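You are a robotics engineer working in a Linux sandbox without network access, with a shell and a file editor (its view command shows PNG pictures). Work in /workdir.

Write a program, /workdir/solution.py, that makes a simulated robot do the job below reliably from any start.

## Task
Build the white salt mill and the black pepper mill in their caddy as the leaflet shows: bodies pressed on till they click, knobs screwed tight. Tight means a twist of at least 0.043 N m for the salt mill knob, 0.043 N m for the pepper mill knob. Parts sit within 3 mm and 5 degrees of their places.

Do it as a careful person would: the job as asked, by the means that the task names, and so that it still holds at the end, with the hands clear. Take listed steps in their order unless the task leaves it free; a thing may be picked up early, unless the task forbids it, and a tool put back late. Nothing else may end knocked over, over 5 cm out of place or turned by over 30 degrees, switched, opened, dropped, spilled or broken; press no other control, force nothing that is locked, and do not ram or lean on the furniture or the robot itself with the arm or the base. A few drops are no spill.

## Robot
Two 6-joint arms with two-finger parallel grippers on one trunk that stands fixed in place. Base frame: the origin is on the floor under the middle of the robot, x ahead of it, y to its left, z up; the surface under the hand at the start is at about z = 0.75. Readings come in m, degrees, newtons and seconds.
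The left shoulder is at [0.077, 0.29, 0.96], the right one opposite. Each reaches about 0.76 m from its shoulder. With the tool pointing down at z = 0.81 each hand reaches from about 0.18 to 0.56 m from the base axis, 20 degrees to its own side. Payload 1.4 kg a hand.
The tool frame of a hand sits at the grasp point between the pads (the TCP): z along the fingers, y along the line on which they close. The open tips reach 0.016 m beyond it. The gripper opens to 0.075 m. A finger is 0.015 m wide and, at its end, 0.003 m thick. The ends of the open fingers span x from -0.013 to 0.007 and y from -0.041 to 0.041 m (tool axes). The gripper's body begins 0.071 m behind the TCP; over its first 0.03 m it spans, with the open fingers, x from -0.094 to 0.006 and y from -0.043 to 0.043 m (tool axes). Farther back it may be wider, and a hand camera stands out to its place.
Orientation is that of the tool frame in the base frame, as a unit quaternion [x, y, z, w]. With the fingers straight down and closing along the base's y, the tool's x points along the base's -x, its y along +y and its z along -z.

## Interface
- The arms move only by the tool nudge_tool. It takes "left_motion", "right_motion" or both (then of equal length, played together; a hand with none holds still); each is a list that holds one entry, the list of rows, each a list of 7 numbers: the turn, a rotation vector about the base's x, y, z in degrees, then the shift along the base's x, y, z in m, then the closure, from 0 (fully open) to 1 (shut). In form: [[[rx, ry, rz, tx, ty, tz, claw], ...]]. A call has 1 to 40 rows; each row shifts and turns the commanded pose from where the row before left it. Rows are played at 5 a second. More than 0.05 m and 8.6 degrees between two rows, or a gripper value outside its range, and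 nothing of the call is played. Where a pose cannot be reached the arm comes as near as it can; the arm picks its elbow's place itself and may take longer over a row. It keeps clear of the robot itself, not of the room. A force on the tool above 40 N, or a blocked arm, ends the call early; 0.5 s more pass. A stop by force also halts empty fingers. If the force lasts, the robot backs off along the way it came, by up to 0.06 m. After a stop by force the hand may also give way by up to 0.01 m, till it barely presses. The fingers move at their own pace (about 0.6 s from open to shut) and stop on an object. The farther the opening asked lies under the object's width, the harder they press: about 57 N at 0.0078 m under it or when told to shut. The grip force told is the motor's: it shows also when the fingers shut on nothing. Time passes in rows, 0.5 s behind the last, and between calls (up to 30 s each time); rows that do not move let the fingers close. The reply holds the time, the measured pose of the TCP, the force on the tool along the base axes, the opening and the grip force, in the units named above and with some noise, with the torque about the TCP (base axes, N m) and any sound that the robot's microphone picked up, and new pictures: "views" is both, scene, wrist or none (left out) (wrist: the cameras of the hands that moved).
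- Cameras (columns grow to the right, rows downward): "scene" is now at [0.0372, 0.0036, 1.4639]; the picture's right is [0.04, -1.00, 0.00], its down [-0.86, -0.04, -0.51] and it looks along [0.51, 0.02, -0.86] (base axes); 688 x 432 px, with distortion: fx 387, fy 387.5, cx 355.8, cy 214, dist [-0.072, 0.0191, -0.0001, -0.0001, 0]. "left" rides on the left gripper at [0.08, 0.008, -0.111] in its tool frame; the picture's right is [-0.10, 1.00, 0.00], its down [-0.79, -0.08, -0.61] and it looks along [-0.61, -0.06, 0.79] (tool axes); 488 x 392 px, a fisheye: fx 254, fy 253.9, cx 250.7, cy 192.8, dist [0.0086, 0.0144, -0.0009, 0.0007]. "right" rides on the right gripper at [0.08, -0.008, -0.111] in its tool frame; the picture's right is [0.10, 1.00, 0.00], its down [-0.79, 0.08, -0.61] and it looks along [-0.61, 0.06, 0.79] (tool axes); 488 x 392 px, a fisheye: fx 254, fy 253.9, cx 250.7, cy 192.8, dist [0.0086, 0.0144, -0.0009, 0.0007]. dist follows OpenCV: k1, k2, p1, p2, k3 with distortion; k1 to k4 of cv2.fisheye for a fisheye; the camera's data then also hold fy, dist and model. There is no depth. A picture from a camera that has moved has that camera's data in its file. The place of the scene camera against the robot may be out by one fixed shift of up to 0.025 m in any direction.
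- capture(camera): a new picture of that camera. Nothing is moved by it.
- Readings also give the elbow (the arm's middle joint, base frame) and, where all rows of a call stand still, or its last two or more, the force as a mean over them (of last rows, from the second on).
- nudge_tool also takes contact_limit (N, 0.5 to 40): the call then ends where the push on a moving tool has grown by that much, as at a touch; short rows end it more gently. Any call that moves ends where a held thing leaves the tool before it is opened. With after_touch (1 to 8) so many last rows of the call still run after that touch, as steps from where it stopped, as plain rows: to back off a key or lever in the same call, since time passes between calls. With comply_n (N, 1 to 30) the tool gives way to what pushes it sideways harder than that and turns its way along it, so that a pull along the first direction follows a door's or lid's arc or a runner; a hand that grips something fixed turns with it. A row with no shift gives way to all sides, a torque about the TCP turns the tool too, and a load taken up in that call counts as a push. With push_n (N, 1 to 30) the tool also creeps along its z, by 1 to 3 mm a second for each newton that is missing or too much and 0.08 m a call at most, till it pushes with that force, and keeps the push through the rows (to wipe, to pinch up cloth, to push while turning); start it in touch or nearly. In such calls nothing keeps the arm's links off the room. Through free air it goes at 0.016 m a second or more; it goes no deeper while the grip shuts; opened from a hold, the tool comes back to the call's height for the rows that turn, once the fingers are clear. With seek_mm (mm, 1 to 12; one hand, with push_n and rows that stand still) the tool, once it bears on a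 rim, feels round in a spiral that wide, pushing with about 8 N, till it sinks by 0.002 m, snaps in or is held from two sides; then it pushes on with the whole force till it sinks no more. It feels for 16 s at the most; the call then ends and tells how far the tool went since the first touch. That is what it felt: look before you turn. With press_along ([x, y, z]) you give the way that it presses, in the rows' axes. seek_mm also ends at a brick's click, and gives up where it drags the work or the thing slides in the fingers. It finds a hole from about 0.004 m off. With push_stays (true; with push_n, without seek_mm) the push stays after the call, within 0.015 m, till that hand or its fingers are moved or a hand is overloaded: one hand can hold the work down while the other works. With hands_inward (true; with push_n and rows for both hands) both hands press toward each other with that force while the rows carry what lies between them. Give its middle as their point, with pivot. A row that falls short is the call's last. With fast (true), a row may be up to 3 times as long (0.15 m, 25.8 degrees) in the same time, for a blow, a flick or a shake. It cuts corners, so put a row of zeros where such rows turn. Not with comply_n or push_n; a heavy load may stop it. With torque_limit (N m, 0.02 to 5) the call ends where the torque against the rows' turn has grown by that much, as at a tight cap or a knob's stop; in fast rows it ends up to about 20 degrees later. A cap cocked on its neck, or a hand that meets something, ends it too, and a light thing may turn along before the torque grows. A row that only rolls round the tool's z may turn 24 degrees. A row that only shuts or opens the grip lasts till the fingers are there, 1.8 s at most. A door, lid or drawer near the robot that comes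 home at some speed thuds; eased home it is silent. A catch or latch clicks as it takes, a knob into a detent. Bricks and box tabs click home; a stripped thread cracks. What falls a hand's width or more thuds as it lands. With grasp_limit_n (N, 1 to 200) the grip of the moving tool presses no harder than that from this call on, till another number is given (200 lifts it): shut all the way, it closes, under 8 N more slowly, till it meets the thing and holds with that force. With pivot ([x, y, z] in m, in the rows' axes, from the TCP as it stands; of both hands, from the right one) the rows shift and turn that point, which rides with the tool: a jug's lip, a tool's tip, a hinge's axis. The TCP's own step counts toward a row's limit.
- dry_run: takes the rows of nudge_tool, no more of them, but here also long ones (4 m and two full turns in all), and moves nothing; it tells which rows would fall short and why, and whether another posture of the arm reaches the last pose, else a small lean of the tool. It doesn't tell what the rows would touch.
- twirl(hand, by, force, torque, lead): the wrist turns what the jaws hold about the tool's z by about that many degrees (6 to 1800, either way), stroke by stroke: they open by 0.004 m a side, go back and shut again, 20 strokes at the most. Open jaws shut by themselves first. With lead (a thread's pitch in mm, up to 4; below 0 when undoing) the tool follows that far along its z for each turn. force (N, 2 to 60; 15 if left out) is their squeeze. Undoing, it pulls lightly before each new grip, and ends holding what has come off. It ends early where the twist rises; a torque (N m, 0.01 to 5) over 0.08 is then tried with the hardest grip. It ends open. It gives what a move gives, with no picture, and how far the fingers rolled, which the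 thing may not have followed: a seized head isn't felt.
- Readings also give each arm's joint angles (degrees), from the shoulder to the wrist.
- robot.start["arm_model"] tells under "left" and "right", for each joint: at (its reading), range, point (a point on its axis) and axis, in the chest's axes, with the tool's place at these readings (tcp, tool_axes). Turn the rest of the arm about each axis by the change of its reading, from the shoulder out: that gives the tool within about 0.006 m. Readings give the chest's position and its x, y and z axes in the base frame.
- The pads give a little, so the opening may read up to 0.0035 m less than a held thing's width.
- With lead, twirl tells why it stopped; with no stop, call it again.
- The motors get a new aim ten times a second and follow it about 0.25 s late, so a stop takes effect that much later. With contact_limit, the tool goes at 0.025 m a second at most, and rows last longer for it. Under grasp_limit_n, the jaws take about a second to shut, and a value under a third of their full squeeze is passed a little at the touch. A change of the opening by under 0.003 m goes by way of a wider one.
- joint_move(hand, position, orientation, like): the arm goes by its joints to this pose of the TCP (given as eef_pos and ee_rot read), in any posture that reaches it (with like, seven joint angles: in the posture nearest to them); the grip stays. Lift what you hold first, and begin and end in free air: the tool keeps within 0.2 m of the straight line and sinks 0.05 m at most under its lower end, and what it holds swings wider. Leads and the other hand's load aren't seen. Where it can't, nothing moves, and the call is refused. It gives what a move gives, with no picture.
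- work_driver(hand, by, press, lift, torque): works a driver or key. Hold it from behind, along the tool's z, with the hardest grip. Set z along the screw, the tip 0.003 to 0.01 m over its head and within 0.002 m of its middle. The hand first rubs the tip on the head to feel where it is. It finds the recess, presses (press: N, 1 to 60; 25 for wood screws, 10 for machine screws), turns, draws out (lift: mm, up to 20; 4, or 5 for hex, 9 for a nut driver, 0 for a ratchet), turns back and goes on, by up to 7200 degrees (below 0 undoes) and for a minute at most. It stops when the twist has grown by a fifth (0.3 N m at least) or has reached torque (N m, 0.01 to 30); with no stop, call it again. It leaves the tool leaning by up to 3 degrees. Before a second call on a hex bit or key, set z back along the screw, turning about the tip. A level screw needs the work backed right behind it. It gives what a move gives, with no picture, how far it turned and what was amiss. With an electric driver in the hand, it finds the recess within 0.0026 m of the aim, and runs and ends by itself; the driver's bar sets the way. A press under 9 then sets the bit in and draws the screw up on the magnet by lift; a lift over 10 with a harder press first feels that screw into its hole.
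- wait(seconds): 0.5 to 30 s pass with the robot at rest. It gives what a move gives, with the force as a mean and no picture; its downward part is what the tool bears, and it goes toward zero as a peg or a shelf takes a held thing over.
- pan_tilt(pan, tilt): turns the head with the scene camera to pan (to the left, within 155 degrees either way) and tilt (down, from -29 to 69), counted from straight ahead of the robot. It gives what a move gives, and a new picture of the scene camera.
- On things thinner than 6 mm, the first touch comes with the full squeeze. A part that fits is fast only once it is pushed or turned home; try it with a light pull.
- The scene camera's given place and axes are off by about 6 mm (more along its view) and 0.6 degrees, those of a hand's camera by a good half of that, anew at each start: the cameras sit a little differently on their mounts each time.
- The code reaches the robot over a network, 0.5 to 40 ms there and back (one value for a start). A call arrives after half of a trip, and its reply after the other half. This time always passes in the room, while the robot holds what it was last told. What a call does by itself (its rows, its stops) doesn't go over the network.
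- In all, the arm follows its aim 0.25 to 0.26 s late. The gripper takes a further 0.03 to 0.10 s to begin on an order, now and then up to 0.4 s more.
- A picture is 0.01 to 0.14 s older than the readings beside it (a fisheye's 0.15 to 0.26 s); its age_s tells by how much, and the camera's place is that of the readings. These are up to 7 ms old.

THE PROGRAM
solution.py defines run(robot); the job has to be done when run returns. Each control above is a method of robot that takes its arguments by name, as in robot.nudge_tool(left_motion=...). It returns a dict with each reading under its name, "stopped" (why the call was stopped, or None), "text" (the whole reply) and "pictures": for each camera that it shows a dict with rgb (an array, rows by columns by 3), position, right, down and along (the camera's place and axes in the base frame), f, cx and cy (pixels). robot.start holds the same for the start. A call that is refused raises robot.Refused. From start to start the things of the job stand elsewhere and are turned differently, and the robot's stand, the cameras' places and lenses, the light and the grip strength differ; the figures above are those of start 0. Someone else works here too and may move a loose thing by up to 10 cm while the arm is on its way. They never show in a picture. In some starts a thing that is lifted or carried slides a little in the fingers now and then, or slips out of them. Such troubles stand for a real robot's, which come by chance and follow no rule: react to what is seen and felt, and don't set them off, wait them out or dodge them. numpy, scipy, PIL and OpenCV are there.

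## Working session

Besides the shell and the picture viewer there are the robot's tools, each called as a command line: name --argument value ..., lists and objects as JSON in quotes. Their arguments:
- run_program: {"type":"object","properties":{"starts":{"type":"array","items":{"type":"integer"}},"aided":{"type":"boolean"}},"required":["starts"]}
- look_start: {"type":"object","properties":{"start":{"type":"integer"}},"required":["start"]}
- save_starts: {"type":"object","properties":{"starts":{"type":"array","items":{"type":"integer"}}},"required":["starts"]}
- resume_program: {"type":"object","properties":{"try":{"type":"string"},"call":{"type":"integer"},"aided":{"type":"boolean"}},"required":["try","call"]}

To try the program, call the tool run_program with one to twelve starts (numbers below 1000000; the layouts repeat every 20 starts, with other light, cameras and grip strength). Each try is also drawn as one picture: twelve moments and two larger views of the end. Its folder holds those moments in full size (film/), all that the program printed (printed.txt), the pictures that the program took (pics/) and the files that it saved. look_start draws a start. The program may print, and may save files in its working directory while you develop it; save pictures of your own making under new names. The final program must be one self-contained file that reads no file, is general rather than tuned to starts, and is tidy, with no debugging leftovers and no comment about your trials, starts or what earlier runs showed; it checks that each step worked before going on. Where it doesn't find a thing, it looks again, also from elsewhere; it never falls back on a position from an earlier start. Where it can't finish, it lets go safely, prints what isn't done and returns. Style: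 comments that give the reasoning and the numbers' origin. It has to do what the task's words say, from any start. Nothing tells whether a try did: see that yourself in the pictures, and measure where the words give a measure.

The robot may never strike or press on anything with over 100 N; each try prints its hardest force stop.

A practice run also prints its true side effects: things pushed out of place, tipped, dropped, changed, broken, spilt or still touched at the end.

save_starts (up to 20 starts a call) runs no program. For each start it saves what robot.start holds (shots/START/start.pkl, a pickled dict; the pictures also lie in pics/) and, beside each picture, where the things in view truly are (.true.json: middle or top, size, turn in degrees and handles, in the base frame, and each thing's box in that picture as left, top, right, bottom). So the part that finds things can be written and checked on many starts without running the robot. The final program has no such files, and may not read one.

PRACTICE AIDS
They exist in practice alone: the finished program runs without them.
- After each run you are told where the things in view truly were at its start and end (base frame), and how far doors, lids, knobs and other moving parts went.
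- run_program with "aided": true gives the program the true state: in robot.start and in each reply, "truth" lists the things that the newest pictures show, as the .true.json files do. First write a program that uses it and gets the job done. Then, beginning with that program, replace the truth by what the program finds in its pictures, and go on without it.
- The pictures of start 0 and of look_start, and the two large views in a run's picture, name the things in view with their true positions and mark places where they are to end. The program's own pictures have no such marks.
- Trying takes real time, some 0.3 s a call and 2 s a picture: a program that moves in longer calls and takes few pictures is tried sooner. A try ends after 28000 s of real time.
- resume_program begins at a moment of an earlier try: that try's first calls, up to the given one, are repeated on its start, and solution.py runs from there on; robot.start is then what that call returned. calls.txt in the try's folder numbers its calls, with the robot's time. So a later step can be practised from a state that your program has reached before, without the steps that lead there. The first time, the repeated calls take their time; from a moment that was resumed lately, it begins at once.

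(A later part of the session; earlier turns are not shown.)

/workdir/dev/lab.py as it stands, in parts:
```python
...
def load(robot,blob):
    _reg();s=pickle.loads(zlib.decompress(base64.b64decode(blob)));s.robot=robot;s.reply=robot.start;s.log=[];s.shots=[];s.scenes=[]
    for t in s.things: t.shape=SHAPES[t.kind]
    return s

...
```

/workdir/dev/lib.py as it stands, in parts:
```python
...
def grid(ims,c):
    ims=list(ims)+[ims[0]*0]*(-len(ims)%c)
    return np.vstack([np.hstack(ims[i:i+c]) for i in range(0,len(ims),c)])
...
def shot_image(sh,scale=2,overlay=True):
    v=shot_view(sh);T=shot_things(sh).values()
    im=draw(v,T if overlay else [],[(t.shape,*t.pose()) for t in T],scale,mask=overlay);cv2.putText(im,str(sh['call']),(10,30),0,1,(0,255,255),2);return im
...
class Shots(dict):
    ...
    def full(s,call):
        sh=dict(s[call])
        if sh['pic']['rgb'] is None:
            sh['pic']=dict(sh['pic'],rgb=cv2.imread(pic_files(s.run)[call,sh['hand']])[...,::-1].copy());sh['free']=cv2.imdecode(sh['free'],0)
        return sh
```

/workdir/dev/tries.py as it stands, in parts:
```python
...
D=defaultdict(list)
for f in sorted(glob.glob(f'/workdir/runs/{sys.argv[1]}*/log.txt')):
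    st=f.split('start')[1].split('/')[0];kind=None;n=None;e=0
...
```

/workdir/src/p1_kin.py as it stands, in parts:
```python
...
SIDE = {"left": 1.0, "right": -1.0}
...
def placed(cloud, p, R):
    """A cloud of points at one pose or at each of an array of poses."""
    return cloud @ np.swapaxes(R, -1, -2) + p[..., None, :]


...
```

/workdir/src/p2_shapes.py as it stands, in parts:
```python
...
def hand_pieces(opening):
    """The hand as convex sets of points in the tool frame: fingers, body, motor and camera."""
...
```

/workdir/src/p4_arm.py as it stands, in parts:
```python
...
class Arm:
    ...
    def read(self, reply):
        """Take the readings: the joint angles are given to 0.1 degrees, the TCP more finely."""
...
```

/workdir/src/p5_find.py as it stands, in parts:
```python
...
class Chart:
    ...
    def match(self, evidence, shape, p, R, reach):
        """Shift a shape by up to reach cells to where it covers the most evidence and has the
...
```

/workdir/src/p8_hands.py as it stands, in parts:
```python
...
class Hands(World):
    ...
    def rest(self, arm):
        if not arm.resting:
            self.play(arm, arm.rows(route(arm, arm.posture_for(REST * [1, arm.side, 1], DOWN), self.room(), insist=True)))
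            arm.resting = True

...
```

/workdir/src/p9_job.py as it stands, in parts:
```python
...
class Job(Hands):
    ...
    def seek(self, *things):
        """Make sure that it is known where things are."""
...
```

```bash
cd /workdir && for st in 130 132 139; do echo "== $st"; awk '/^run_down/{f=1} f' runs/024_start$st/log.txt | grep -E "^tighten|^run_down|^strokes|yaws|SETBACK" | python3 -c "
import sys,re
last=None
for l in sys.stdin:
    if 'yaws' not in l: print();print(l.strip()[:70]);last=None;continue
    v={k:(int(a),q,int(z)) for k,a,q,z in re.findall(r'(\w+) (-?\d+)(\??) z(\d+)',l)}
    if last: print('%d/%d/%d z%d'%(*[(last[k][0]-v[k][0]+60)%360-60 for k in('knob','head','foot')],v['knob'][2]%100),end=' | ')
    last=v
"; done
```

```text
== 130

run_down(salt) [266 t708]

strokes right lean 5 first 128 sweep 180
178/22/3 z2 | 181/20/1 z2 | 180/9/1 z1 | 180/69/2 z1 | 179/90/1 z1 | 178/37/1 z0 | 177/123/0 z0 | 180/66/1 z0 | 180/91/1 z0 | 179/39/2 z0 | 176/83/1 z99 | 177/97/1 z99 | 179/96/0 z99 | 
run_down(pepper) [344 t962]

strokes right lean 0 first 120 sweep 180
180/19/1 z2 | 179/16/1 z2 | 178/12/1 z1 | 179/47/1 z1 | 180/57/1 z1 | 178/61/1 z0 | 178/68/1 z0 | 176/112/1 z0 | 180/81/1 z0 | 178/85/1 z0 | 180/45/1 z99 | 177/87/1 z99 | 180/12/1 z99 | 
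tighten(salt) [420 t1216]

strokes right lean 25 first 15 sweep 60
58/0/0 z99 | 60/0/0 z99 | 58/0/0 z98 | 58/0/0 z98 | 59/0/0 z98 | 58/0/0 z98 | 59/0/0 z98 | 13/0/0 z98 | 
tighten(pepper) [493 t1362]

strokes left lean 30 first 322 sweep 38
36/0/0 z98 | 35/0/0 z98 | 35/0/0 z98 | 33/0/0 z98 | 34/0/0 z98 | 37/0/0 z98 | 37/0/0 z98 | 19/0/0 z98 | == 132

run_down(salt) [310 t781]

strokes right lean 60 first 105 sweep 128
128/13/3 z2 | 124/12/1 z2 | 125/12/1 z2 | 127/13/1 z1 | 127/8/0 z1 | 127/91/1 z1 | 124/34/4 z1 | 123/97/2 z1 | 126/21/4 z1 | 125/63/0 z0 | 125/99/1 z0 | 124/54/1 z0 | 125/108/0 z0 | 127/30/1 z0 | 119/120/3 z0 | 126/76/1 z0 | 125/54/1 z0 | 126/33/1 z0 | 123/100/4 z99 | 
run_down(pepper) [415 t1102]

strokes right lean 55 first 105 sweep 142
141/7/0 z2 | 142/16/2 z2 | 143/8/1 z2 | 141/6/1 z1 | 140/43/3 z1 | 142/80/4 z1 | 135/56/1 z1 | 142/9/2 z0 | 142/34/1 z0 | 143/31/1 z0 | 141/33/0 z0 | 144/8/2 z99 | 143/37/0 z99 | 139/111/1 z99 | 139/84/0 z99 | 139/116/1 z99 | 140/88/1 z99 | 
tighten(salt) [522 t1424]

strokes right lean 35 first 52 sweep 45
42/0/0 z99 | 44/0/0 z99 | 42/0/0 z99 | 43/0/0 z99 | 42/0/0 z99 | 43/0/0 z99 | 44/0/0 z99 | 44/0/0 z99 | 43/0/0 z99 | 43/0/0 z98 | 42/0/0 z98 | 45/0/0 z98 | 44/0/0 z98 | 
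SETBACK 639 Trying to tighten the salt knob: the salt knob doesn't get

tighten(salt) [646 t1636]

strokes right lean 35 first 52 sweep 45
42/0/0 z98 | 30/0/-1 z98 | 0/0/0 z98 | 
SETBACK 684 Trying to tighten the salt knob: stopped in row 8 (right h

tighten(salt) [693 t1734]

strokes right lean 35 first 52 sweep 45
== 139

run_down(salt) [345 t839]

strokes left lean 55 first 45 sweep 135
134/5/0 z2 | 134/5/2 z2 | 133/6/1 z2 | 135/6/1 z1 | 132/2/1 z1 | 134/23/1 z1 | 130/56/0 z1 | 131/67/1 z0 | 134/17/1 z0 | 134/19/1 z0 | 132/32/1 z0 | 133/10/1 z99 | 135/35/1 z99 | 132/16/0 z99 | 134/10/1 z99 | 134/19/1 z98 | 133/68/1 z98 | 129/32/0 z98 | 
run_down(pepper) [439 t1150]

strokes left lean 60 first 30 sweep 120
117/6/1 z2 | 121/13/1 z2 | 120/4/0 z2 | 118/6/1 z1 | 120/2/1 z1 | 120/8/0 z1 | 117/46/1 z1 | 118/25/0 z1 | 
SETBACK 489 Trying to screw down the pepper knob: stopped in row 2 (le

run_down(pepper) [495 t1307]

strokes left lean 60 first 30 sweep 120
119/28/1 z0 | 118/54/0 z0 | 117/52/1 z0 | 117/108/0 z0 | 117/66/2 z0 | 116/97/0 z0 | 114/103/1 z0 | 118/71/2 z0 | 118/73/0 z99 | 119/51/1 z99 | 117/11/1 z99 | 120/63/0 z99 | 
tighten(salt) [569 t1514]

strokes right lean 45 first 52 sweep 30
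27/0/0 z98 | 
tighten(pepper) [601 t1572]

strokes left lean 35 first 352 sweep 45
45/-1/0 z99 | 43/1/0 z99 | 46/-1/0 z98 | 42/0/0 z98 | 44/0/0 z98 | 44/0/0 z98 | 44/0/0 z98 | 41/0/0 z98 | 42/0/0 z98 | 12/1/0 z98 | 
```

```bash
cd /workdir && awk '/^tighten\(salt\) \[448/{f=1} f' runs/024_start129/log.txt | head -50 | cut -c1-200
```

```text
tighten(salt) [448 t1231]
seek(salt knob) [448 t1231]
surround left salt head lean 80 yaw -98 [448]
rest(right) [448 t1231]
rest(right) [449 t1239]
 look 450 l [ 0.1  0.1 -1.1] [0.1 0.1 0.1] lag0.3 w69.7 cpu0.7 she:71 | salt head err [-1.5 -1.7  0.5] tilt 0/0.0 rel [-1.  -1.  94.5]
 look 451 l [ 0.  -0.1 -0.3] [0.1 0.1 0.1] lag0.4 w69.7 cpu0.7 she:50 | salt head err [-1.4 -1.6  0.5] tilt 0/0.0 rel [-1.  -1.  94.5]
  steer 2 [0.1 0.1 0.9] [ 0.9 -0.5  0.7]
strokes right lean 15 first 38 sweep 45
surround right salt knob lean 15 yaw 38 [454]
 look 455 r [-0.1  0.1  0. ] [ 0. -0.  0.] lag0.4 w29.6 cpu0.8 skn:62 | salt knob err [-1.2 -1.7 -0.1] tilt 0/0.0 rel [ -1.   -1.  129.9]
 look 456 r [ 0.6 -0.   0.2] [ 0.  -0.1 -0.1] lag0.9 w29.5 cpu0.8 skn:49 | salt knob err [-2.2 -2.7  0. ] tilt 0/0.0 rel [  0.    0.  129.9]
  steer 3 [ 2.5 -0.3  7. ] [-0.4  0.4 -0.4]
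SETBACK 459 Trying to tighten the salt knob: the hand doesn't get to the salt knob.
withdraw() [459 t1264]
let_go(right) [459 t1264]
 look 461 r [ 1.  -1.5 -0.6] [-0.2 -0.  -0.3] lag0.5 w47.4 cpu0.8 she:38 skn:37 | salt knob err [-2.4 -3.6  0. ] tilt 0/0.0 rel [  0.    1.  129.9]
rest(right) [461 t1267]
let_go(left) [462 t1272]
 look 464 l [-0.5 -0.5 -1. ] [ 0.1  0.2 -0.1] lag0.4 w64.7 cpu0.7 skn:59 | salt knob err [-1.4 -3.3 -0. ] tilt 0/0.0 rel [ -1.    1.  129.9]
rest(left) [464 t1277]
overview() [465 t1284]
  audit ['caddy', 'holder'] missing []
tighten(salt) [466 t1285]
seek(salt knob) [466 t1285]
surround left salt head lean 80 yaw -98 [466]
rest(right) [466 t1285]
rest(right) [466 t1285]
 look 467 l [-0.3 -0.4 -0.5] [ 0.1  0.1 -0. ] lag0.5 w70.0 cpu0.6 she:70 | salt head err [-1.6 -2.3  0.4] tilt 0/0.0 rel [-1.   0.  94.5]
 look 468 l [-0.6 -0.2 -0.3] [ 0.   0.  -0.1] lag0.5 w70.0 cpu0.8 she:27 skn:25 | salt head err [-1.6 -2.2  0.4] tilt 0/0.0 rel [-1.   0.  94.5]
  steer 3 [0.5 0.6 0.8] [ 1.1 -0.6  0.3]
strokes right lean 15 first 38 sweep 45
surround right salt knob lean 15 yaw 38 [472]
 look 473 r [-0.6  0.9 -0.3] [0.  0.  0.2] lag0.8 w31.7 cpu0.9 skn:46 | salt knob err [-1.8 -1.9 -0.1] tilt 0/0.0 rel [  0.    0.  129.9]
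 look 474 r [ 1.6 -1.7  1. ] [-0.1 -0.2 -0.4] lag1.0 w30.2 cpu1.1 she:35 skn:38 | salt knob err [-2.9 -3.6 -0.2] tilt 1/0.0 rel [  1.    1.  128.9]
  steer 3 [ 3.1 -1.8  7.8] [-0.2  0.4 -0.4]
SETBACK 477 Trying to tighten the salt knob: the hand doesn't get to the salt knob.
withdraw() [477 t1317]
let_go(right) [477 t1317]
 look 479 r [ 0.7 -0.9 -0.7] [-0.1 -0.  -0.2] lag0.1 w48.6 cpu0.7 skn:32 | salt knob err [-2.  -4.5 -0.2] tilt 1/0.0 rel [  0.    2.  128.9]
rest(right) [479 t1321]
let_go(left) [480 t1325]
 look 482 l [-0.2 -0.2 -0.6] [0.  0.1 0. ] lag0.4 w64.9 cpu0.7 skn:66 | salt knob err [-2.  -3.2 -0.3] tilt 0/0.0 rel [  0.    1.  129.9]
rest(left) [482 t1330]
overview() [483 t1337]
  audit ['caddy', 'holder'] missing []
tighten(salt) [484 t1338]
seek(salt knob) [484 t1338]
surround left salt head lean 80 yaw -105 [484]
rest(right) [484 t1338]
```

```bash
cd /workdir && cat > dev/vw.py <<'E'
# usage: vw.py RUN scale cols calls...   (-n: no overlay)
exec(open('/workdir/dev/lib.py').read())
a=[x for x in sys.argv[1:] if x!='-n'];S=Shots(a[0])
cv2.imwrite('/workdir/tmp/a.png',grid([shot_image(S.full(int(c)),float(a[1]) if '.' in a[1] else int(a[1]),'-n' not in sys.argv) for c in a[3:]],int(a[2])))
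E
python3 dev/vw.py 024_start129 1.5 2 -n 451 455 456 474; ls runs/024_start129/film; python3 - <<'E'
import pickle,numpy as np
L=pickle.load(open('/workdir/runs/024_start129/log.pkl','rb'))
for k in range(453,460):
    r=L[k];print(k,r['right_eef_pos'],r['right_force'],r['right_joint angles'],r['left_eef_pos'],r['left_force'],r['left_joint angles'],r['text'].split('\n')[-1][:100])
E
```

```text
00_0s.png
01_65s.png
02_103s.png
03_170s.png
04_252s.png
05_392s.png
06_547s.png
07_795s.png
08_936s.png
09_1158s.png
10_1338s.png
11_1537s.png
453 [0.1994, -0.3268, 1.0018] [1.1, 0.7, 0.7] [-9.4, -18.2, 0.0, 114.9, 83.9, 89.5, -6.6] [0.3472, 0.0139, 0.8772] [2.7, 1.1, -0.7] [23.2, 24.7, 0.0, 135.1, -36.8, 19.4, -30.7] head pan, tilt: [-0.1, 52.0]
454 [0.1994, -0.3268, 1.0017] [0.4, -1.2, 0.3] [-9.4, -18.2, 0.0, 114.9, 83.9, 89.5, -6.6] [0.3472, 0.0143, 0.877] [1.0, -0.5, 0.0] [23.2, 24.6, 0.0, 135.1, -36.6, 19.4, -30.8] head pan, tilt: [-0.1, 52.0]
455 [0.3451, 0.0131, 0.9588] [-1.3, -3.2, -0.8] [46.9, 28.6, 0.0, 72.9, 62.5, 91.2, 12.0] [0.3471, 0.0143, 0.877] [0.6, -0.5, 0.2] [23.2, 24.6, 0.0, 135.1, -36.6, 19.4, -30.8] head pan, tilt: [-0.1, 52.0]
456 [0.3472, 0.0129, 0.9318] [1.7, 1.8, 3.0] [46.7, 27.1, 0.0, 81.4, 53.5, 91.0, 11.6] [0.3472, 0.0145, 0.8768] [0.7, 0.2, -0.3] [23.1, 24.6, 0.0, 135.1, -36.5, 19.4, -30.8] head pan, tilt: [-0.1, 52.0]
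457 [0.3463, 0.0101, 0.9242] [-2.2, -3.4, 1.4] [46.4, 28.6, 0.0, 80.8, 54.7, 90.9, 11.8] [0.3472, 0.0147, 0.8768] [1.6, 0.2, 1.2] [23.1, 24.6, 0.0, 135.1, -36.5, 19.3, -30.8] head pan, tilt: [-0.1, 52.0]
458 [0.3472, 0.0098, 0.9212] [-3.7, -3.3, 1.7] [46.3, 29.1, 0.0, 80.6, 54.7, 90.9, 11.8] [0.3472, 0.0148, 0.8767] [1.4, 1.5, 0.4] [23.1, 24.6, 0.0, 135.1, -36.4, 19.3, -30.8] head pan, tilt: [-0.1, 52.0]
459 [0.3472, 0.0096, 0.9213] [-2.3, -1.8, 2.5] [46.3, 29.1, 0.0, 80.6, 54.8, 90.9, 11.9] [0.3472, 0.0148, 0.8767] [0.4, -0.2, -0.2] [23.1, 24.6, 0.0, 135.1, -36.4, 19.3, -30.8] head pan, tilt: [-0.1, 52.0]
```

View /workdir/tmp/a.png

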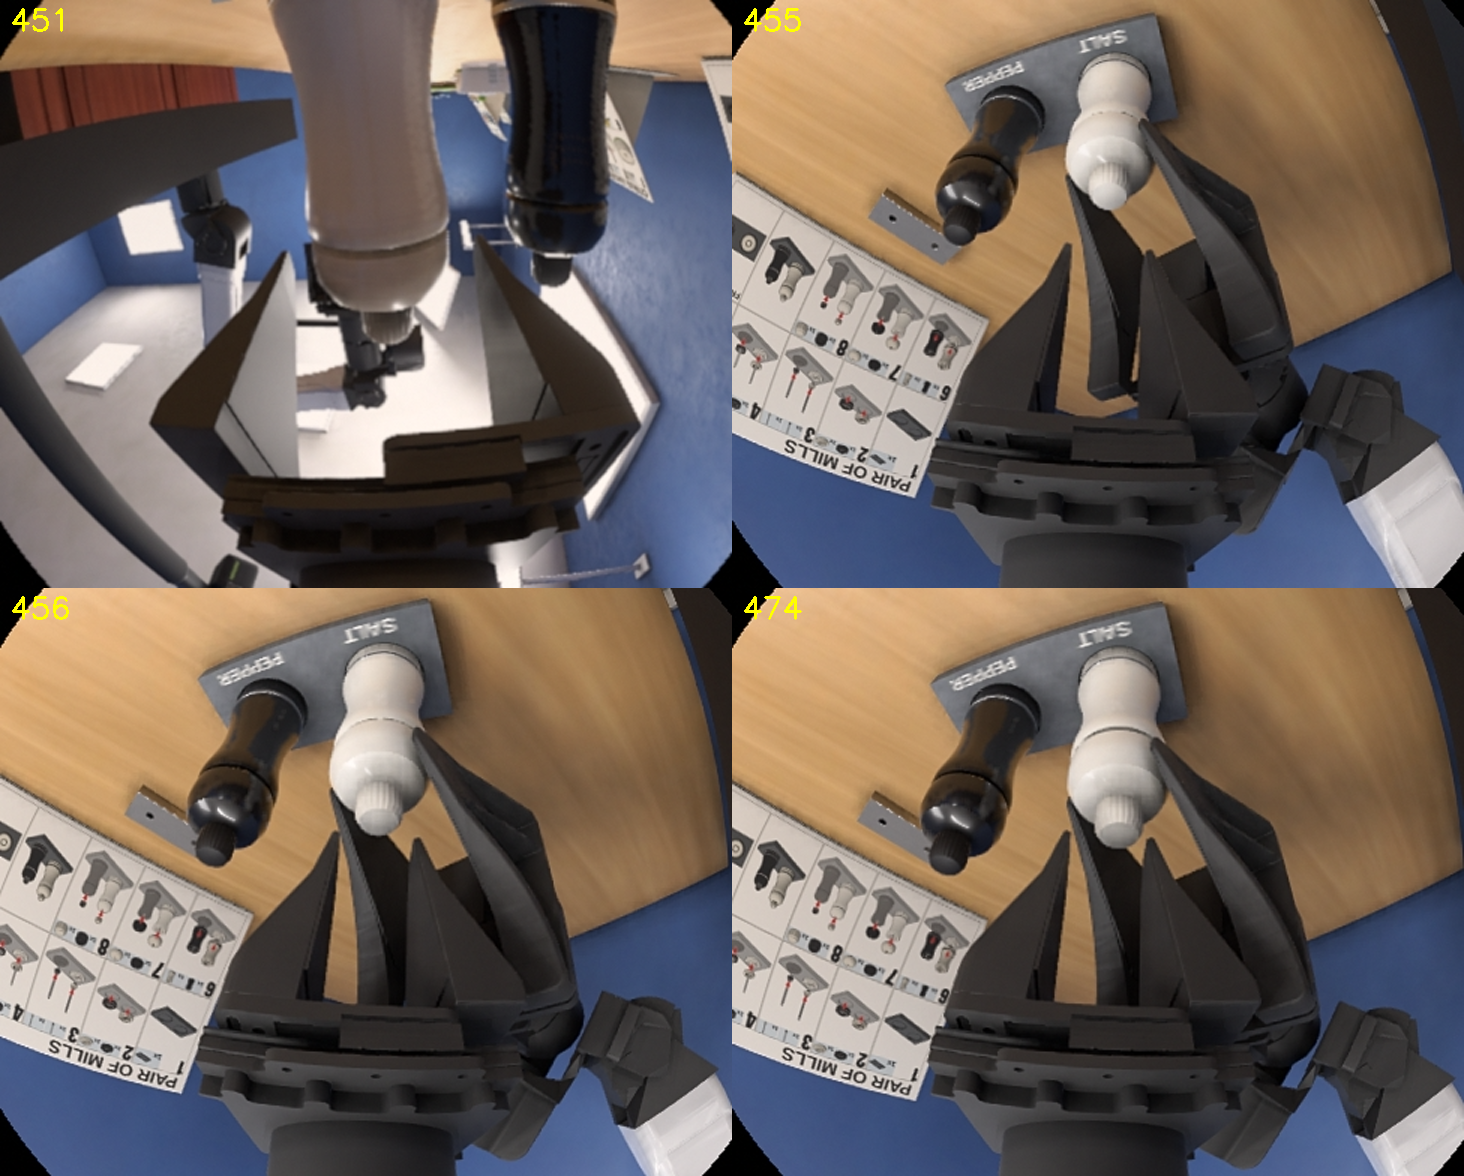

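View /workdir/runs/024_start129/film.png

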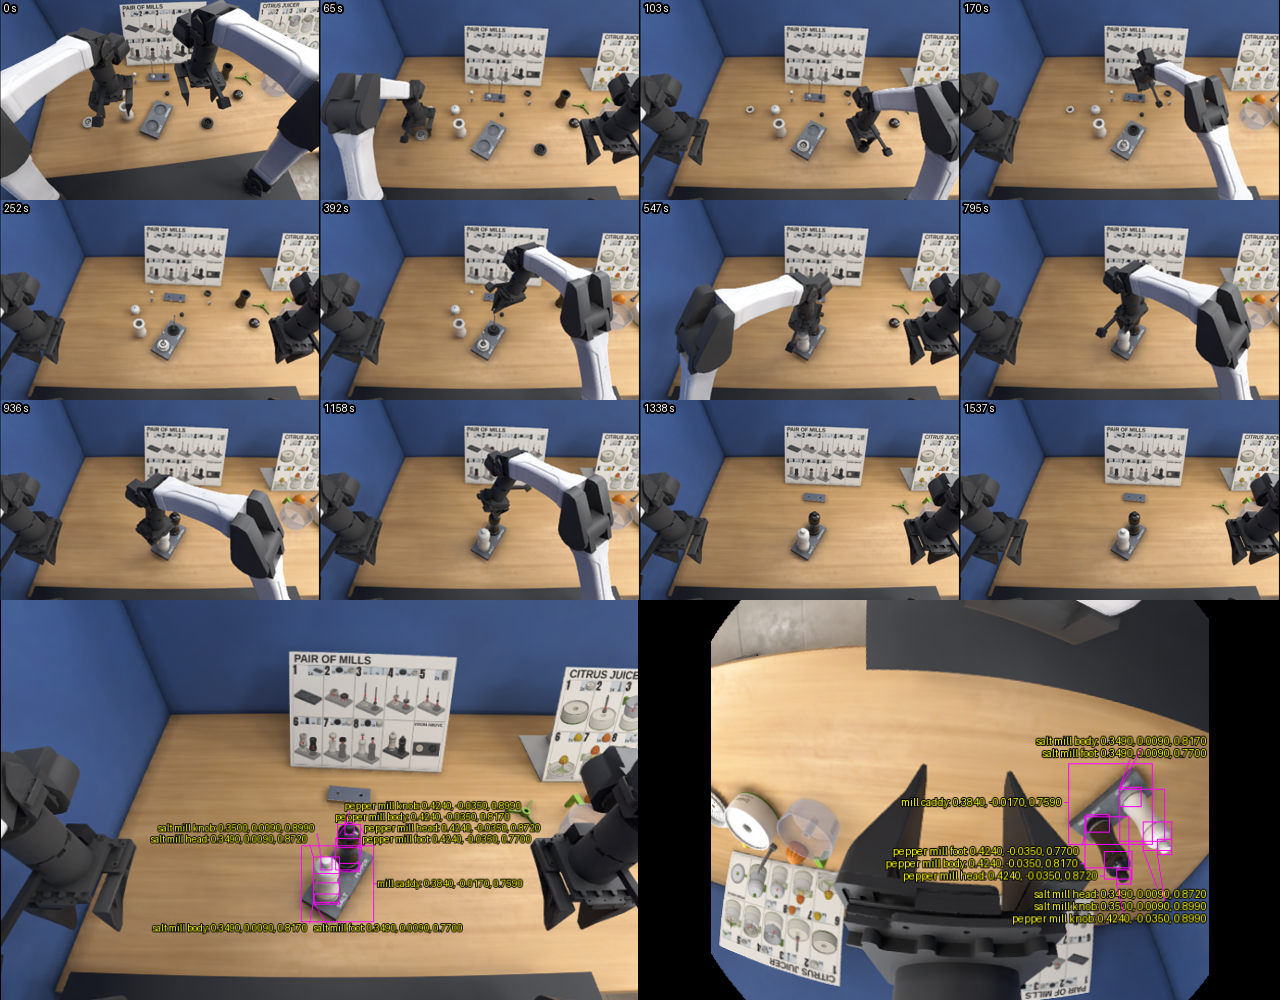

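```bash
cd /workdir && cat > dev/selfgap.py <<'E'
exec(open('/workdir/dev/lib.py').read())
from scipy.spatial import cKDTree, ConvexHull
def dense(X,gap=.004):
    h=ConvexHull(X,qhull_options='QJ');out=[]
    for s in h.simplices:
        a,b,c=X[s];n=int(max(np.linalg.norm(b-a),np.linalg.norm(c-a))/gap)+1
        u,v=np.meshgrid(*[np.arange(n+1)/n]*2);k=u+v<=1;out.append(a+u[k][:,None]*(b-a)+v[k][:,None]*(c-a))
    X=np.vstack(out);return X[np.unique((X/gap*1.5).round(),axis=0,return_index=True)[1]]
@lru_cache(None)
def groups(w):
    P=hand_pieces(w);f=P[:-4]
    return dict(fin=np.vstack([dense(x) for x in f]),body=dense(P[-4]),mot=dense(P[-3]),cam=np.vstack([dense(P[-2]),dense(P[-1])]))
def rp(r,h): return np.array(r[h+'_eef_pos']),Rotation.from_quat(r[h+'_ee_rot']).as_matrix()
def gaps(r,pose=None):
    G={h:{k:placed(X,*(pose or {}).get(h,rp(r,h))) for k,X in groups(round(r[h+'_grip_width'],2)).items()} for h in SIDE}
    out={}
    for a,X in G['left'].items():
        T=cKDTree(X)
        for b,Y in G['right'].items(): out['L%s-R%s'%(a,b)]=T.query(Y[::2],distance_upper_bound=.07)[0].min()
    return ' '.join('%s %.0f'%(k,v*1000) for k,v in sorted(out.items(),key=lambda kv:kv[1])[:3] if v<1)
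if __name__=='__main__':
  for run in sorted(glob.glob(f'/workdir/runs/{sys.argv[1]}*')):
    L=pickle.load(open(run+'/log.pkl','rb'));lines=open(run+'/log.txt').read().split('\n');print(run)
    import re
    intight=False
    for i,l in enumerate(lines):
        if l.startswith('tighten'): intight=True;n=0
        if intight and l.startswith('surround') and 'knob' in l: print(' ',[x for x in lines[:i] if x.startswith('surround')][-1],'|',lines[i-1])
        if intight and l.startswith('  steer') and n<2:
            n+=1
            if n==2:
                c=int([x for x in lines[:i] if x.startswith(' look')][-1].split()[1])+int(l.split()[1]);print('    start',c,l,gaps(L[c]))
                if c+3<len(L) and lines[i+1].startswith('  twist'): print('    end',gaps(L[c+3]),lines[i+1][:60])
E
OMP_NUM_THREADS=1 python3 dev/selfgap.py 024
```

```text
/workdir/runs/024_start128
  surround left salt head lean 90 yaw -90 [579] | strokes right lean 20 first 45 sweep 68
    start 588   steer 2 [0.3 0.  0.1] [-0.2  0.7  0.3] Lfin-Rfin 7 Lbody-Rfin 29 Lbody-Rbody 40
    end Lfin-Rfin 13 Lbody-Rbody 26 Lbody-Rfin 27   twist 0.030 M [ 4. -5.  3.] F [-2.9 -1.9 -0.7] g0.1 holder
/workdir/runs/024_start129
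  surround left salt head lean 80 yaw -98 [448] | strokes right lean 15 first 38 sweep 45
    start 459   steer 3 [ 2.5 -0.3  7. ] [-0.4  0.4 -0.4] Lfin-Rfin 10 Lbody-Rfin 10 Lbody-Rbody 25
  surround left salt head lean 80 yaw -98 [466] | strokes right lean 15 first 38 sweep 45
    start 477   steer 3 [ 3.1 -1.8  7.8] [-0.2  0.4 -0.4] Lfin-Rfin 9 Lbody-Rfin 11 Lbody-Rbody 25
  surround left salt head lean 80 yaw -105 [484] | strokes right lean 15 first 30 sweep 45
    start 494   steer 3 [ 0.2  0.6 15.4] [ 0.  -0.5  0.3] Lfin-Rfin 9 Lbody-Rfin 13 Lbody-Rbody 32
  surround left salt head lean 80 yaw -98 [501] | strokes right lean 15 first 38 sweep 45
    start 512   steer 3 [ 3.5 -1.6  7.3] [ 0.3 -0.  -0.3] Lfin-Rfin 8 Lbody-Rfin 11 Lbody-Rbody 25
  surround left salt head lean 80 yaw -98 [519] | strokes right lean 15 first 68 sweep 45
    start 531   steer 3 [0.1 1.1 9.5] [0.8 0.6 0. ] Lfin-Rfin 8 Lbody-Rfin 17 Lbody-Rbody 32
  surround left salt head lean 80 yaw -98 [538] | strokes right lean 15 first 38 sweep 45
    start 550   steer 3 [ 0.9  0.7 14.5] [0.  0.  0.2] Lfin-Rfin 10 Lbody-Rfin 13 Lbody-Rbody 32
/workdir/runs/024_start130
  surround left salt head lean 90 yaw -105 [420] | strokes right lean 25 first 15 sweep 60
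    start 428   steer 1 [-0.4 -0.4 -0.1] [-0.2  0.5 -0. ] Lfin-Rfin 11 Lbody-Rfin 37 Lbody-Rbody 47
    end Lfin-Rfin 13 Lbody-Rbody 21 Lbody-Rfin 23   twist 0.023 M [4. 0. 3.] F [-1.4 -2.3 -0.6] g0.1 holder M 
  surround right pepper head lean 80 yaw 75 [493] | strokes left lean 30 first 322 sweep 38
    start 506   steer 3 [0.1 0.5 2.7] [ 0.2 -0.1  0.3] Lfin-Rfin 14 Lfin-Rbody 26 Lbody-Rbody 30
    end Lfin-Rfin 9 Lfin-Rbody 34 Lbody-Rbody 36   twist 0.040 M [-3. -4.  5.] F [-3.   3.3 -0.8] g0.1 holder
/workdir/runs/024_start131
  surround left salt head lean 90 yaw -98 [566] | strokes right lean 25 first 38 sweep 60
    start 576   steer 1 [ 0.4 -0.2 -0.1] [-0.4  0.2  0.4] Lfin-Rfin 9 Lbody-Rfin 38 Lbody-Rbody 48
    end Lfin-Rfin 16 Lbody-Rbody 28 Lbody-Rfin 32   twist 0.037 M [9. 0. 3.] F [-3.3 -2.6 -1. ] g0.1 holder M 
/workdir/runs/024_start132
  surround left salt head lean 90 yaw -83 [522] | strokes right lean 35 first 52 sweep 45
    start 533   steer 2 [ 0.2 -0.8 -0.2] [0.1 0.3 0.2] Lfin-Rfin 18 Lbody-Rfin 46 Lbody-Rbody 62
    end Lfin-Rfin 12 Lbody-Rbody 34 Lbody-Rfin 37   twist 0.050 M [ 5. -1.  6.] F [-2.8 -2.8 -0.9] g0.0 holder
  surround left salt head lean 90 yaw -83 [646] | strokes right lean 35 first 52 sweep 45
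    start 656   steer 3 [-1.4 -1.3  0.7] [-0.5  0.4  0.2] Lfin-Rfin 16 Lbody-Rfin 46 Lbody-Rbody 61
    end Lfin-Rfin 12 Lbody-Rbody 34 Lbody-Rfin 38   twist 0.050 M [7. 1. 6.] F [-3.1 -3.3 -0.7] g0.1 holder M 
  surround left salt head lean 90 yaw -83 [693] | strokes right lean 35 first 52 sweep 45
/workdir/runs/024_start133
  surround left salt head lean 90 yaw -67 [572] | strokes right lean 60 first 52 sweep 15
    start 581   steer 2 [ 0.2  0.3 -1.3] [0.2 0.3 0.2] Lfin-Rfin 14 Lfin-Rbody 60 Lbody-Rfin 68
    end Lfin-Rfin 10 Lfin-Rbody 45 Lbody-Rbody 58   twist 0.037 M [ 4. -2.  2.] F [-0.6 -0.7  0.2] g0.0 holder
  surround left salt head lean 90 yaw -67 [703] | strokes right lean 60 first 52 sweep 15
/workdir/runs/024_start134
  surround right salt head lean 90 yaw 90 [436] | strokes left lean 20 first 22 sweep 60
    start 447   steer 2 [-0.5  0.5 -0.7] [0.5 0.6 0.6] Lfin-Rfin 20 Lbody-Rbody 35 Lfin-Rbody 38
    end Lfin-Rfin 11 Lfin-Rbody 43 Lbody-Rbody 53   twist 0.033 M [5. 2. 4.] F [ 1.2 -1.1 -0. ] g0.1 holder M 
  surround right pepper head lean 90 yaw 98 [514] | strokes left lean 20 first 22 sweep 60
    start 524   steer 3 [ 0.8 -0.1 -0.9] [ 0.   0.1 -0.1] Lfin-Rfin 20 Lbody-Rbody 40 Lfin-Rbody 43
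    end Lfin-Rfin 15 Lfin-Rbody 46 Lbody-Rbody 57   twist 0.007 M [ 3. -6.  1.] F [-0.9  0.2  0.3] g0.0 holder
/workdir/runs/024_start135
  surround right salt head lean 80 yaw 105 [513] | strokes left lean 20 first 22 sweep 38
    start 524   steer 2 [0.4 0.1 0. ] [0.7 0.1 0.3] Lfin-Rfin 6 Lbody-Rbody 9 Lfin-Rbody 9
    end Lfin-Rfin 7 Lfin-Rbody 15 Lbody-Rbody 31   twist 0.393 M [-48.  15.  39.] F [ 2.9 -0.5  0.6] g0.2 hol
  surround right salt head lean 80 yaw 105 [644] | strokes left lean 15 first 315 sweep 45
    start 655   steer 3 [-0.4 -0.9 14.9] [ 0.2  1.  -0.3] Lfin-Rfin 5 Lfin-Rbody 10 Lbody-Rbody 41
/workdir/runs/024_start136
  surround right salt head lean 90 yaw 23 [472] | strokes left lean 25 first 345 sweep 68
    start 484   steer 3 [-0.6 -0.8 -1.4] [ 0.9  0.6 -0.2] Lfin-Rfin 10 Lbody-Rbody 11 Lfin-Rbody 12
    end Lfin-Rfin 14 Lfin-Rbody 31 Lbody-Rbody 39   twist 0.010 M [4. 0. 0.] F [-2.4  0.7 -0.5] g0.0 holder M 
  surround right pepper head lean 90 yaw 98 [564] | strokes left lean 35 first 22 sweep 45
    start 575   steer 3 [-0.7  0.8  0.3] [0.1 0.4 0.6] Lfin-Rfin 13 Lbody-Rbody 22 Lfin-Rbody 27
    end Lfin-Rfin 9 Lfin-Rbody 45 Lbody-Rbody 57   twist 0.037 M [1. 0. 4.] F [ 2.6 -2.  -0.1] g0.0 holder M 
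/workdir/runs/024_start137
  surround right salt head lean 90 yaw 105 [447] | strokes left lean 20 first 38 sweep 52
    start 458   steer 3 [ 0.3 -0.2 -0.8] [-0.5  0.3  1. ] Lfin-Rfin 11 Lbody-Rbody 31 Lfin-Rbody 35
    end Lfin-Rfin 11 Lfin-Rbody 40 Lbody-Rbody 49   twist 0.020 M [2. 6. 3.] F [ 2.5 -1.5  0.3] g0.0 holder M 
  surround right pepper head lean 90 yaw 90 [512] | strokes left lean 25 first 15 sweep 68
    start 520   steer 1 [-0.2 -0.3  0.4] [ 1.1  0.6 -0.6] Lfin-Rfin 12 Lbody-Rbody 27 Lfin-Rbody 31
    end Lfin-Rfin 13 Lfin-Rbody 42 Lbody-Rbody 52   twist 0.033 M [-4. -4.  2.] F [-2.   0.6 -0.5] g0.1 holder
/workdir/runs/024_start138
  surround left salt head lean 90 yaw -90 [544] | strokes right lean 25 first 45 sweep 60
    start 556   steer 3 [-1.  -0.3 -0.3] [-0.5  0.6  0.7] Lfin-Rfin 4 Lbody-Rbody 34 Lbody-Rfin 39
    end Lfin-Rfin 0 Lbody-Rbody 30 Lbody-Rfin 35   twist 0.033 M [0. 0. 4.] F [-3.9 -1.4 -1.1] g0.0 holder M 
/workdir/runs/024_start139
  surround left salt head lean 90 yaw -83 [569] | strokes right lean 45 first 52 sweep 30
    start 579   steer 3 [1.3 0.7 2.4] [-0.3 -0.2  0.1] Lfin-Rfin 14 Lbody-Rfin 57 Lbody-Rbody 65
    end Lfin-Rfin 14 Lbody-Rfin 48 Lbody-Rbody 49   twist 0.027 M [ 0. -3.  1.] F [-3.1 -3.1 -0.2] g0.0 holder
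  surround right pepper head lean 90 yaw 90 [601] | strokes left lean 35 first 352 sweep 45
    start 613   steer 3 [-2.6 -1.1 -0.3] [ 0.   1.1 -0.5] Lfin-Rfin 9 Lbody-Rbody 39 Lfin-Rbody 41
    end Lfin-Rfin 8 Lfin-Rbody 50 Lbody-Rbody 66   twist 0.013 M [-2. -3.  2.] F [-4.1  2.  -1. ] g0.1 holder
```

```bash
cd /workdir && cat > dev/seg.sh <<'E'
#!/bin/bash
# seg.sh RUN from to
python3 - "$@" <<'P'
import sys,re,glob
f=glob.glob(f'/workdir/runs/{sys.argv[1]}*/log.txt')[0];a,b=int(sys.argv[2]),int(sys.argv[3]);c=0
for l in open(f):
    m=re.match(r' look (\d+)|.*\[(\d+)( t\d+)?\]$|   >> (\d+)',l.rstrip())
    if m: c=int(m[1] or m[2] or m[4])
    if a<=c<=b and not l.startswith(('rest(','seek(','MARK')): print(re.sub(r' +',' ',re.sub(r' cpu[\d.]+','',l.rstrip())).replace('[ ','[').replace(' ]',']')[:170])
P
E
chmod +x dev/seg.sh; dev/seg.sh 024_start132 232 256; echo; dev/seg.sh 024_start138 278 300; echo; dev/seg.sh 024_start136 218 240
```

```text
 look 232 l [0.3 0.4 -0.4] [0.1 -0.1 -0.] lag0.1 w46.5 she:65 | salt head err [-8.3 2.8 -0.3] tilt 1/0.0 inhand [-13. -3.9 7.3] rel [-2. 1. 110.5]
enter(left) [232 t604]
 look 233 l [0. -0.1 0.5] [-0.1 -0. 0.] lag0.2 w46.5 ssh:20 she:70 | salt head err [-8.8 3.2 -0.1] tilt 2/0.6 inhand [-13.2 -4.4 7.7] rel [1. -1. 110.5]
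 steer 2 [-0.3 -0. -0.1] [-0.3 -0.1 1.9]
nod(left) [235 t609]
 look 236 l [-0.1 -0.5 0.2] [0. -0.1 -0.1] lag0.1 w46.5 she:65 | salt head err [-8.8 3.4 0.6] tilt 0/0.7 inhand [-12.9 -4.8 8.1] rel [-1. 0. 95.5]
press(left) [236 t611]
leave(left) [237 t614]
let_go(left) [237 t614]
 look 239 l [0.1 -0.1 0.8] [0. -0.1 -0.1] lag0.6 w58.5 she:81 | salt head err [-8.4 3.3 0.1] tilt 0/0.0 rel [0. 0. 94.5]
 done fit cpu 13
fit(pepper head) [239 t618]
fetch(pepper head) [239 t618]
take(right pepper head) [239 t618]
surround right pepper head lean 25 yaw 23 [239]
 look 241 r [-0.2 -0.5 -0.1] [-0. 0. -0.] lag0.2 w69.9 phe:76 | pepper head err [-10.5 2.5 0.] tilt 0/0.0
 look 242 r [1.5 0.3 1.2] [0.1 -0.3 0.] lag-0.2 w69.9 phe:74 | pepper head err [-10.5 2.5 0.] tilt 0/0.0
 steer 1 [0.8 0.2 -0.] [-0.4 -0.3 -0.]
 >> 245 stopped in row 8 (right hand): the held thing left the tool; the commanded pose is now the measured one ['stopped in row 8 (right hand): the held thing left the t
SETBACK 245 Trying to fit the pepper head: the pepper head slipped out of the fingers.
withdraw() [245 t636]
let_go(right) [245 t636]
 look 247 r [-0.2 0.2 -0.7] [0. 0.1 0.] lag0.8 w28.2
overview() [250 t646]
 found pepper head [403.4 -129.2 750.]
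 audit ['caddy', 'holder', 'salt knob', 'pepper knob'] missing []
fit(pepper head) [251 t647]
fetch(pepper head) [251 t647]
take(right pepper head) [251 t647]
surround right pepper head lean 25 yaw -8 [251]
 look 252 r [-0.3 -0.1 -0.6] [-0.1 0.1 0.1] lag0.2 w70.2 phe:77 | pepper head err [-9.7 3.4 0.] tilt 0/0.0
 look 253 r [0.3 -0.5 -0.] [-0. -0. -0.1] lag0.3 w70.2 phe:77 | pepper head err [-9.6 3.4 0.] tilt 0/0.0
 steer 1 [-1. -0.2 -0.1] [-0.2 0.3 -0.1]
 look 256 r [0.1 -0.2 -0.2] [0. 0. -0.1] lag0.2 w46.3 phe:86 | pepper head err [-10.2 3.1 0.] tilt 0/0.9 inhand [-10.3 -1.7 13.1]
carry(right) [256 t662]

nod(right) [280 t773]
 look 281 r [0.1 0.2 -0.1] [0. -0. 0.] lag-0.1 w45.6 pfo:29 pbo:79 | pepper body err [-1.2 2.1 -0.6] tilt 1/1.8 inhand [22.9 -1.8 27.] rel [-1. 0. 21.5]
 look 282 r [-0.1 -0.3 -0.3] [0. 0. -0.1] lag0.6 w45.6 pbo:81 | pepper body err [-0.1 2.4 -0.2] tilt 0/0.3 inhand [23.9 -2. 26.4] rel [1. 0. 13.5]
press(right) [282 t777]
 >> 283 None ['heard: snap']
leave(right) [283 t779]
let_go(right) [283 t779]
 look 285 r [-0.3 0.1 -0.6] [-0.1 0.1 0.] lag0.4 w57.6 pbo:75 | pepper body err [1.1 2.5 -0.4] tilt 0/0.0 rel [0. 0. 12.5]
 done fit cpu 9
fit(salt head) [285 t783]
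fetch(salt head) [285 t783]
take(right salt head) [285 t783]
surround right salt head lean 45 yaw 45 [285]
 look 286 r [0.5 -0. 0.5] [0.1 -0.1 -0.] lag0.4 w69.6 she:72 | salt head err [2.3 2.8 0.] tilt 0/0.0
 look 287 r [0.3 -0.2 -0.3] [0. -0. -0.] lag0.1 w69.6 she:64 | salt head err [2.3 2.8 0.] tilt 0/0.0
 steer 0 [0.5 -0.1 0.7] [0.1 -0.2 0.2]
 >> 289 stopped in row 8 (right hand): the held thing left the tool; the commanded pose is now the measured one ['stopped in row 8 (right hand): the held thing left the t
SETBACK 289 Trying to fit the salt head: the salt head slipped out of the fingers.
withdraw() [289 t797]
let_go(right) [289 t797]
 look 291 r [0. 0. 0.] [0. 0. 0.] lag-0.1 w25.2
overview() [294 t807]
 found salt head [479.7 209.8 750.]
 audit ['caddy', 'holder', 'pepper head', 'salt knob', 'pepper knob'] missing []
fit(salt head) [295 t808]
fetch(salt head) [295 t808]
take(right salt head) [295 t808]
surround right salt head lean 45 yaw 38 [295]
 look 296 r [0.1 -0.1 -0.2] [-0. -0. -0.] lag0.3 w70.0 she:76 | salt head err [0.7 2.1 0.] tilt 0/0.0
 look 297 r [0.3 0.1 0.2] [0.1 -0. -0.] lag0.6 w70.0 she:69 | salt head err [0.7 2.3 0.] tilt 0/0.0
 steer 3 [-0.5 0.4 1.7] [0.1 0.8 -0.6]
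 MOVED salt head 300 301 [478. 208. 767.] [479. 209. 771.] tilt 0 1
 SLIDE salt head [-3.5 -0. -3.6]

 look 218 l [-0.2 -0.6 -0.1] [-0. 0. -0.1] lag0.4 w57.8 she:66 | salt head err [7. -0. 0.1] tilt 0/0.0 rel [-1. 0. 94.5]
 done fit cpu 12
fit(pepper head) [218 t562]
fetch(pepper head) [218 t562]
take(right pepper head) [218 t562]
surround right pepper head lean 45 yaw 52 [218]
 MOVED pepper head 219 220 [617. 1. 767.] [564. -72. 767.] tilt 0 0
 look 220 r [-0.1 0.2 -0.7] [0. 0.1 -0.2] lag0.6 w69.9 pfo:34 phe:8 | pepper head err [59.4 72.4 0.] tilt 0/0.0
 audit ['pepper head'] missing []
 look 221 r [-0. 0.3 0.3] [0. 0. -0.] lag0.6 w69.9 phe:18 | pepper head err [59.3 72.5 0.] tilt 0/0.0
 audit ['pepper head'] missing []
 steer 2 [0.4 -0.2 0.] [-1.4 -0.4 -1.1]
SETBACK 227 Trying to fit the pepper head: the fingers didn't close on the pepper head.
withdraw() [227 t585]
let_go(right) [227 t585]
 look 229 r [1.8 2.4 7.6] [0.7 -0.9 0.2] lag-0.1 w18.0 phe:4 | pepper head err [59.3 72.4 0.] tilt 0/0.0
overview() [230 t595]
 found pepper head [571.3 -72.9 750.]
 audit ['caddy', 'holder', 'pepper head', 'salt knob', 'pepper knob'] missing []
fit(pepper head) [231 t596]
fetch(pepper head) [231 t596]
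take(right pepper head) [231 t596]
surround right pepper head lean 45 yaw 38 [231]
 look 232 r [0.3 -0.9 -1.] [-0. 0.1 -0.2] lag0.7 w70.0 pfo:36 phe:75 | pepper head err [6.6 -0.3 0.] tilt 0/0.0
 look 233 r [0. -0.1 -0.2] [0. 0. -0.] lag0.2 w70.0 sfo:34 phe:70 | pepper head err [6.7 -0.2 0.] tilt 0/0.0
 steer 3 [-0.1 -0.1 -1.2] [0.1 -0.3 -0.6]
 look 238 r [-1.1 1. -1.5] [-0.1 0.2 0.1] lag0.2 w46.5 phe:45 | pepper head err [7. -0.2 0.2] tilt 1/0.2 inhand [3. 4.5 3.9]
carry(right) [238 t613]
 look 239 r [-1.3 -0.8 -1.8] [-0.2 0.5 0.] lag1.1 w46.5 phe:55 | pepper head err [5.2 -0.1 0.8] tilt 1/1.1 inhand [0.5 5.1 7.4] rel [-1. -1. 153.5]
enter(right) [239 t618]
 look 240 r [-0.3 0.3 -0.4] [-0. 0. 0.1] lag0.3 w46.5 phe:57 | pepper head err [6. -0.9 0.3] tilt 1/0.8 inhand [-0.2 6.2 7.4] rel [-3. -1. 145.5]
 steer 4 [-1.7 -1. -2.3] [-0.6 0.3 -0.9]
```

```bash
cd /workdir && grep -H -E "SLIDE|MOVED" runs/024*/log.txt | sed 's/runs.024_start//; s/.log.txt//' | tr -s ' ' | cut -c1-130
```

```text
128: MOVED salt foot 125 126 [ 494. -144. 770.] [ 494. -143. 773.] tilt 0 6
128: MOVED salt foot 126 127 [ 494. -143. 773.] [ 494. -144. 770.] tilt 6 0
128: MOVED salt spring 199 200 [ 495. -144. 804.] [ 494. -144. 797.] tilt 1 0
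128: MOVED pepper spring 213 214 [ 578. -162. 802.] [ 578. -163. 797.] tilt 1 0
128: MOVED pepper shaft 347 348 [ 578. -162. 832.] [ 582. -160. 832.] tilt 1 3
128: MOVED pepper shaft 348 349 [ 582. -160. 832.] [ 578. -163. 832.] tilt 3 1
129: MOVED salt spring 124 125 [349. 8. 804.] [349. 8. 797.] tilt 1 0
129: MOVED pepper spring 150 151 [422. -37. 804.] [422. -37. 797.] tilt 0 0
130: MOVED salt foot 34 35 [381. -73. 774.] [381. -73. 770.] tilt 0 0
130: MOVED pepper foot 47 48 [ 366. -159. 774.] [ 366. -159. 770.] tilt 1 0
130: MOVED salt spring 123 124 [539. 139. 758.] [543. 138. 758.] tilt 0 0
130: MOVED pepper spring 152 153 [ 365. -158. 802.] [ 366. -158. 797.] tilt 1 0
131: SLIDE salt spring [ 4.9 -0. 5. ]
131: MOVED salt spring 128 129 [477. -39. 802.] [476. -39. 797.] tilt 0 0
131: MOVED pepper spring 145 146 [391. -28. 802.] [390. -28. 797.] tilt 2 0
131: SLIDE pepper body [-1.3 0. -2.7]
131: MOVED pepper shaft 297 298 [392. -29. 832.] [388. -31. 832.] tilt 0 4
131: MOVED pepper shaft 368 369 [394. -26. 832.] [390. -28. 832.] tilt 2 1
131: MOVED pepper shaft 370 371 [390. -28. 832.] [394. -26. 832.] tilt 1 3
131: SLIDE salt knob [-1.4 0. -1.4]
132: SLIDE salt foot [-1.1 0. -1.6]
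132: MOVED salt spring 137 138 [490. 68. 801.] [491. 68. 797.] tilt 1 0
132: MOVED pepper spring 155 156 [492. -18. 801.] [492. -18. 797.] tilt 0 0
132: MOVED pepper knob 466 467 [496. -17. 901.] [498. -21. 901.] tilt 1 2
132: MOVED pepper head 467 468 [497. -20. 873.] [494. -17. 872.] tilt 2 0
132: MOVED pepper knob 467 468 [498. -21. 901.] [494. -17. 900.] tilt 2 0
132: MOVED pepper head 501 502 [492. -18. 872.] [496. -19. 873.] tilt 0 1
132: MOVED pepper knob 501 502 [492. -18. 899.] [496. -19. 900.] tilt 0 1
133: MOVED salt foot 13 14 [432. 373. 759.] [422. 316. 760.] tilt 0 0
133: MOVED salt foot 32 33 [544. 187. 774.] [544. 187. 770.] tilt 0 0
133: MOVED pepper foot 44 45 [526. 103. 774.] [526. 103. 770.] tilt 1 0
133: MOVED salt spring 119 120 [593. 264. 758.] [589. 262. 758.] tilt 0 0
133: SLIDE salt spring [-11.4 0.1 22.3]
133: MOVED salt spring 129 130 [543. 186. 825.] [543. 186. 797.] tilt 1 0
133: MOVED salt head 195 196 [659. 284. 767.] [661. 284. 771.] tilt 0 0
133: SLIDE salt head [-2.5 -0. -4.3]
133: MOVED pepper head 221 222 [660. 164. 767.] [656. 162. 768.] tilt 0 3
134: SLIDE salt ring [ 1.9 0. -5.7]
134: SLIDE salt spring [ 3.2 0. -7.3]
134: MOVED pepper spring 145 146 [498. 72. 802.] [498. 71. 797.] tilt 1 0
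134: MOVED pepper head 417 418 [499. 69. 873.] [500. 73. 872.] tilt 2 0
134: MOVED pepper knob 417 418 [499. 69. 900.] [500. 73. 899.] tilt 2 0
134: MOVED pepper knob 422 423 [500. 73. 899.] [499. 69. 899.] tilt 0 2
134: MOVED pepper knob 423 424 [499. 69. 899.] [500. 73. 899.] tilt 2 0
135: MOVED salt foot 28 29 [352. 14. 774.] [353. 14. 770.] tilt 1 0
135: MOVED pepper foot 109 110 [342. 100. 775.] [342. 100. 770.] tilt 1 0
135: MOVED salt spring 195 196 [351. 15. 802.] [351. 15. 797.] tilt 1 0
135: SLIDE pepper spring [-1.5 -0. -1.4]
135: MOVED pepper spring 215 216 [344. 102. 800.] [342. 100. 797.] tilt 1 0
135: MOVED salt head 304 305 [349. 15. 873.] [353. 15. 872.] tilt 1 0
135: MOVED salt knob 398 399 [351. 17. 901.] [355. 17. 902.] tilt 1 1
135: MOVED salt knob 399 400 [355. 17. 902.] [352. 15. 900.] tilt 1 0
136: MOVED salt spring 128 129 [517. 123. 803.] [517. 122. 797.] tilt 0 0
136: MOVED pepper spring 136 137 [458. -53. 758.] [461. -56. 758.] tilt 0 0
136: MOVED pepper spring 145 146 [528. 35. 803.] [528. 35. 797.] tilt 1 0
136: MOVED salt ring 172 173 [516. 119. 783.] [517. 118. 787.] tilt 0 15
136: MOVED salt ring 173 174 [517. 118. 787.] [515. 121. 783.] tilt 15 0
136: MOVED pepper head 219 220 [617. 1. 767.] [564. -72. 767.] tilt 0 0
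136: MOVED pepper knob 462 463 [529. 34. 898.] [527. 37. 900.] tilt 0 1
137: SLIDE salt spring [-9.7 -0. 21.9]
137: MOVED salt spring 138 139 [431. 155. 803.] [431. 155. 797.] tilt 1 0
137: MOVED pepper spring 157 158 [351. 122. 803.] [352. 122. 797.] tilt 1 0
137: MOVED salt ring 175 176 [431. 156. 784.] [430. 155. 786.] tilt 3 9
137: MOVED salt ring 176 177 [430. 155. 786.] [430. 156. 783.] tilt 9 0
138: MOVED pepper foot 57 58 [ 465. -223. 774.] [ 465. -223. 770.] tilt 0 0
138: SLIDE salt ring [-3.5 0.2 7.2]
138: MOVED salt spring 230 231 [ 551. -218. 802.] [ 550. -217. 797.] tilt 0 0
138: MOVED pepper spring 246 247 [ 464. -223. 801.] [ 464. -223. 797.] tilt 1 0
138: MOVED salt head 300 301 [478. 208. 767.] [479. 209. 771.] tilt 0 1
138: SLIDE salt head [-3.5 -0. -3.6]
139: MOVED salt foot 33 34 [541. 82. 774.] [541. 83. 770.] tilt 0 0
139: SLIDE salt spring [3.9 0. 4.5]
139: MOVED salt spring 143 144 [539. 83. 801.] [540. 83. 797.] tilt 1 0
139: MOVED pepper shaft 248 249 [545. -6. 832.] [542. -3. 832.] tilt 3 1
139: MOVED pepper shaft 264 265 [542. -4. 832.] [546. -5. 832.] tilt 1 2
139: MOVED pepper shaft 265 266 [546. -5. 832.] [542. -2. 832.] tilt 2 2
139: MOVED pepper shaft 293 294 [545. -2. 832.] [541. -5. 832.] tilt 2 3
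139: MOVED pepper shaft 299 300 [545. -3. 832.] [542. -6. 832.] tilt 1 3
139: MOVED salt knob 408 409 [544. 82. 901.] [543. 78. 900.] tilt 1 2
139: MOVED salt head 409 410 [543. 79. 873.] [543. 84. 872.] tilt 2 0
139: MOVED salt knob 409 410 [543. 78. 900.] [543. 84. 899.] tilt 2 0
139: MOVED salt knob 421 422 [542. 80. 899.] [543. 84. 899.] tilt 2 0
139: MOVED pepper knob 484 485 [543. -7. 901.] [544. -2. 901.] tilt 2 0
```

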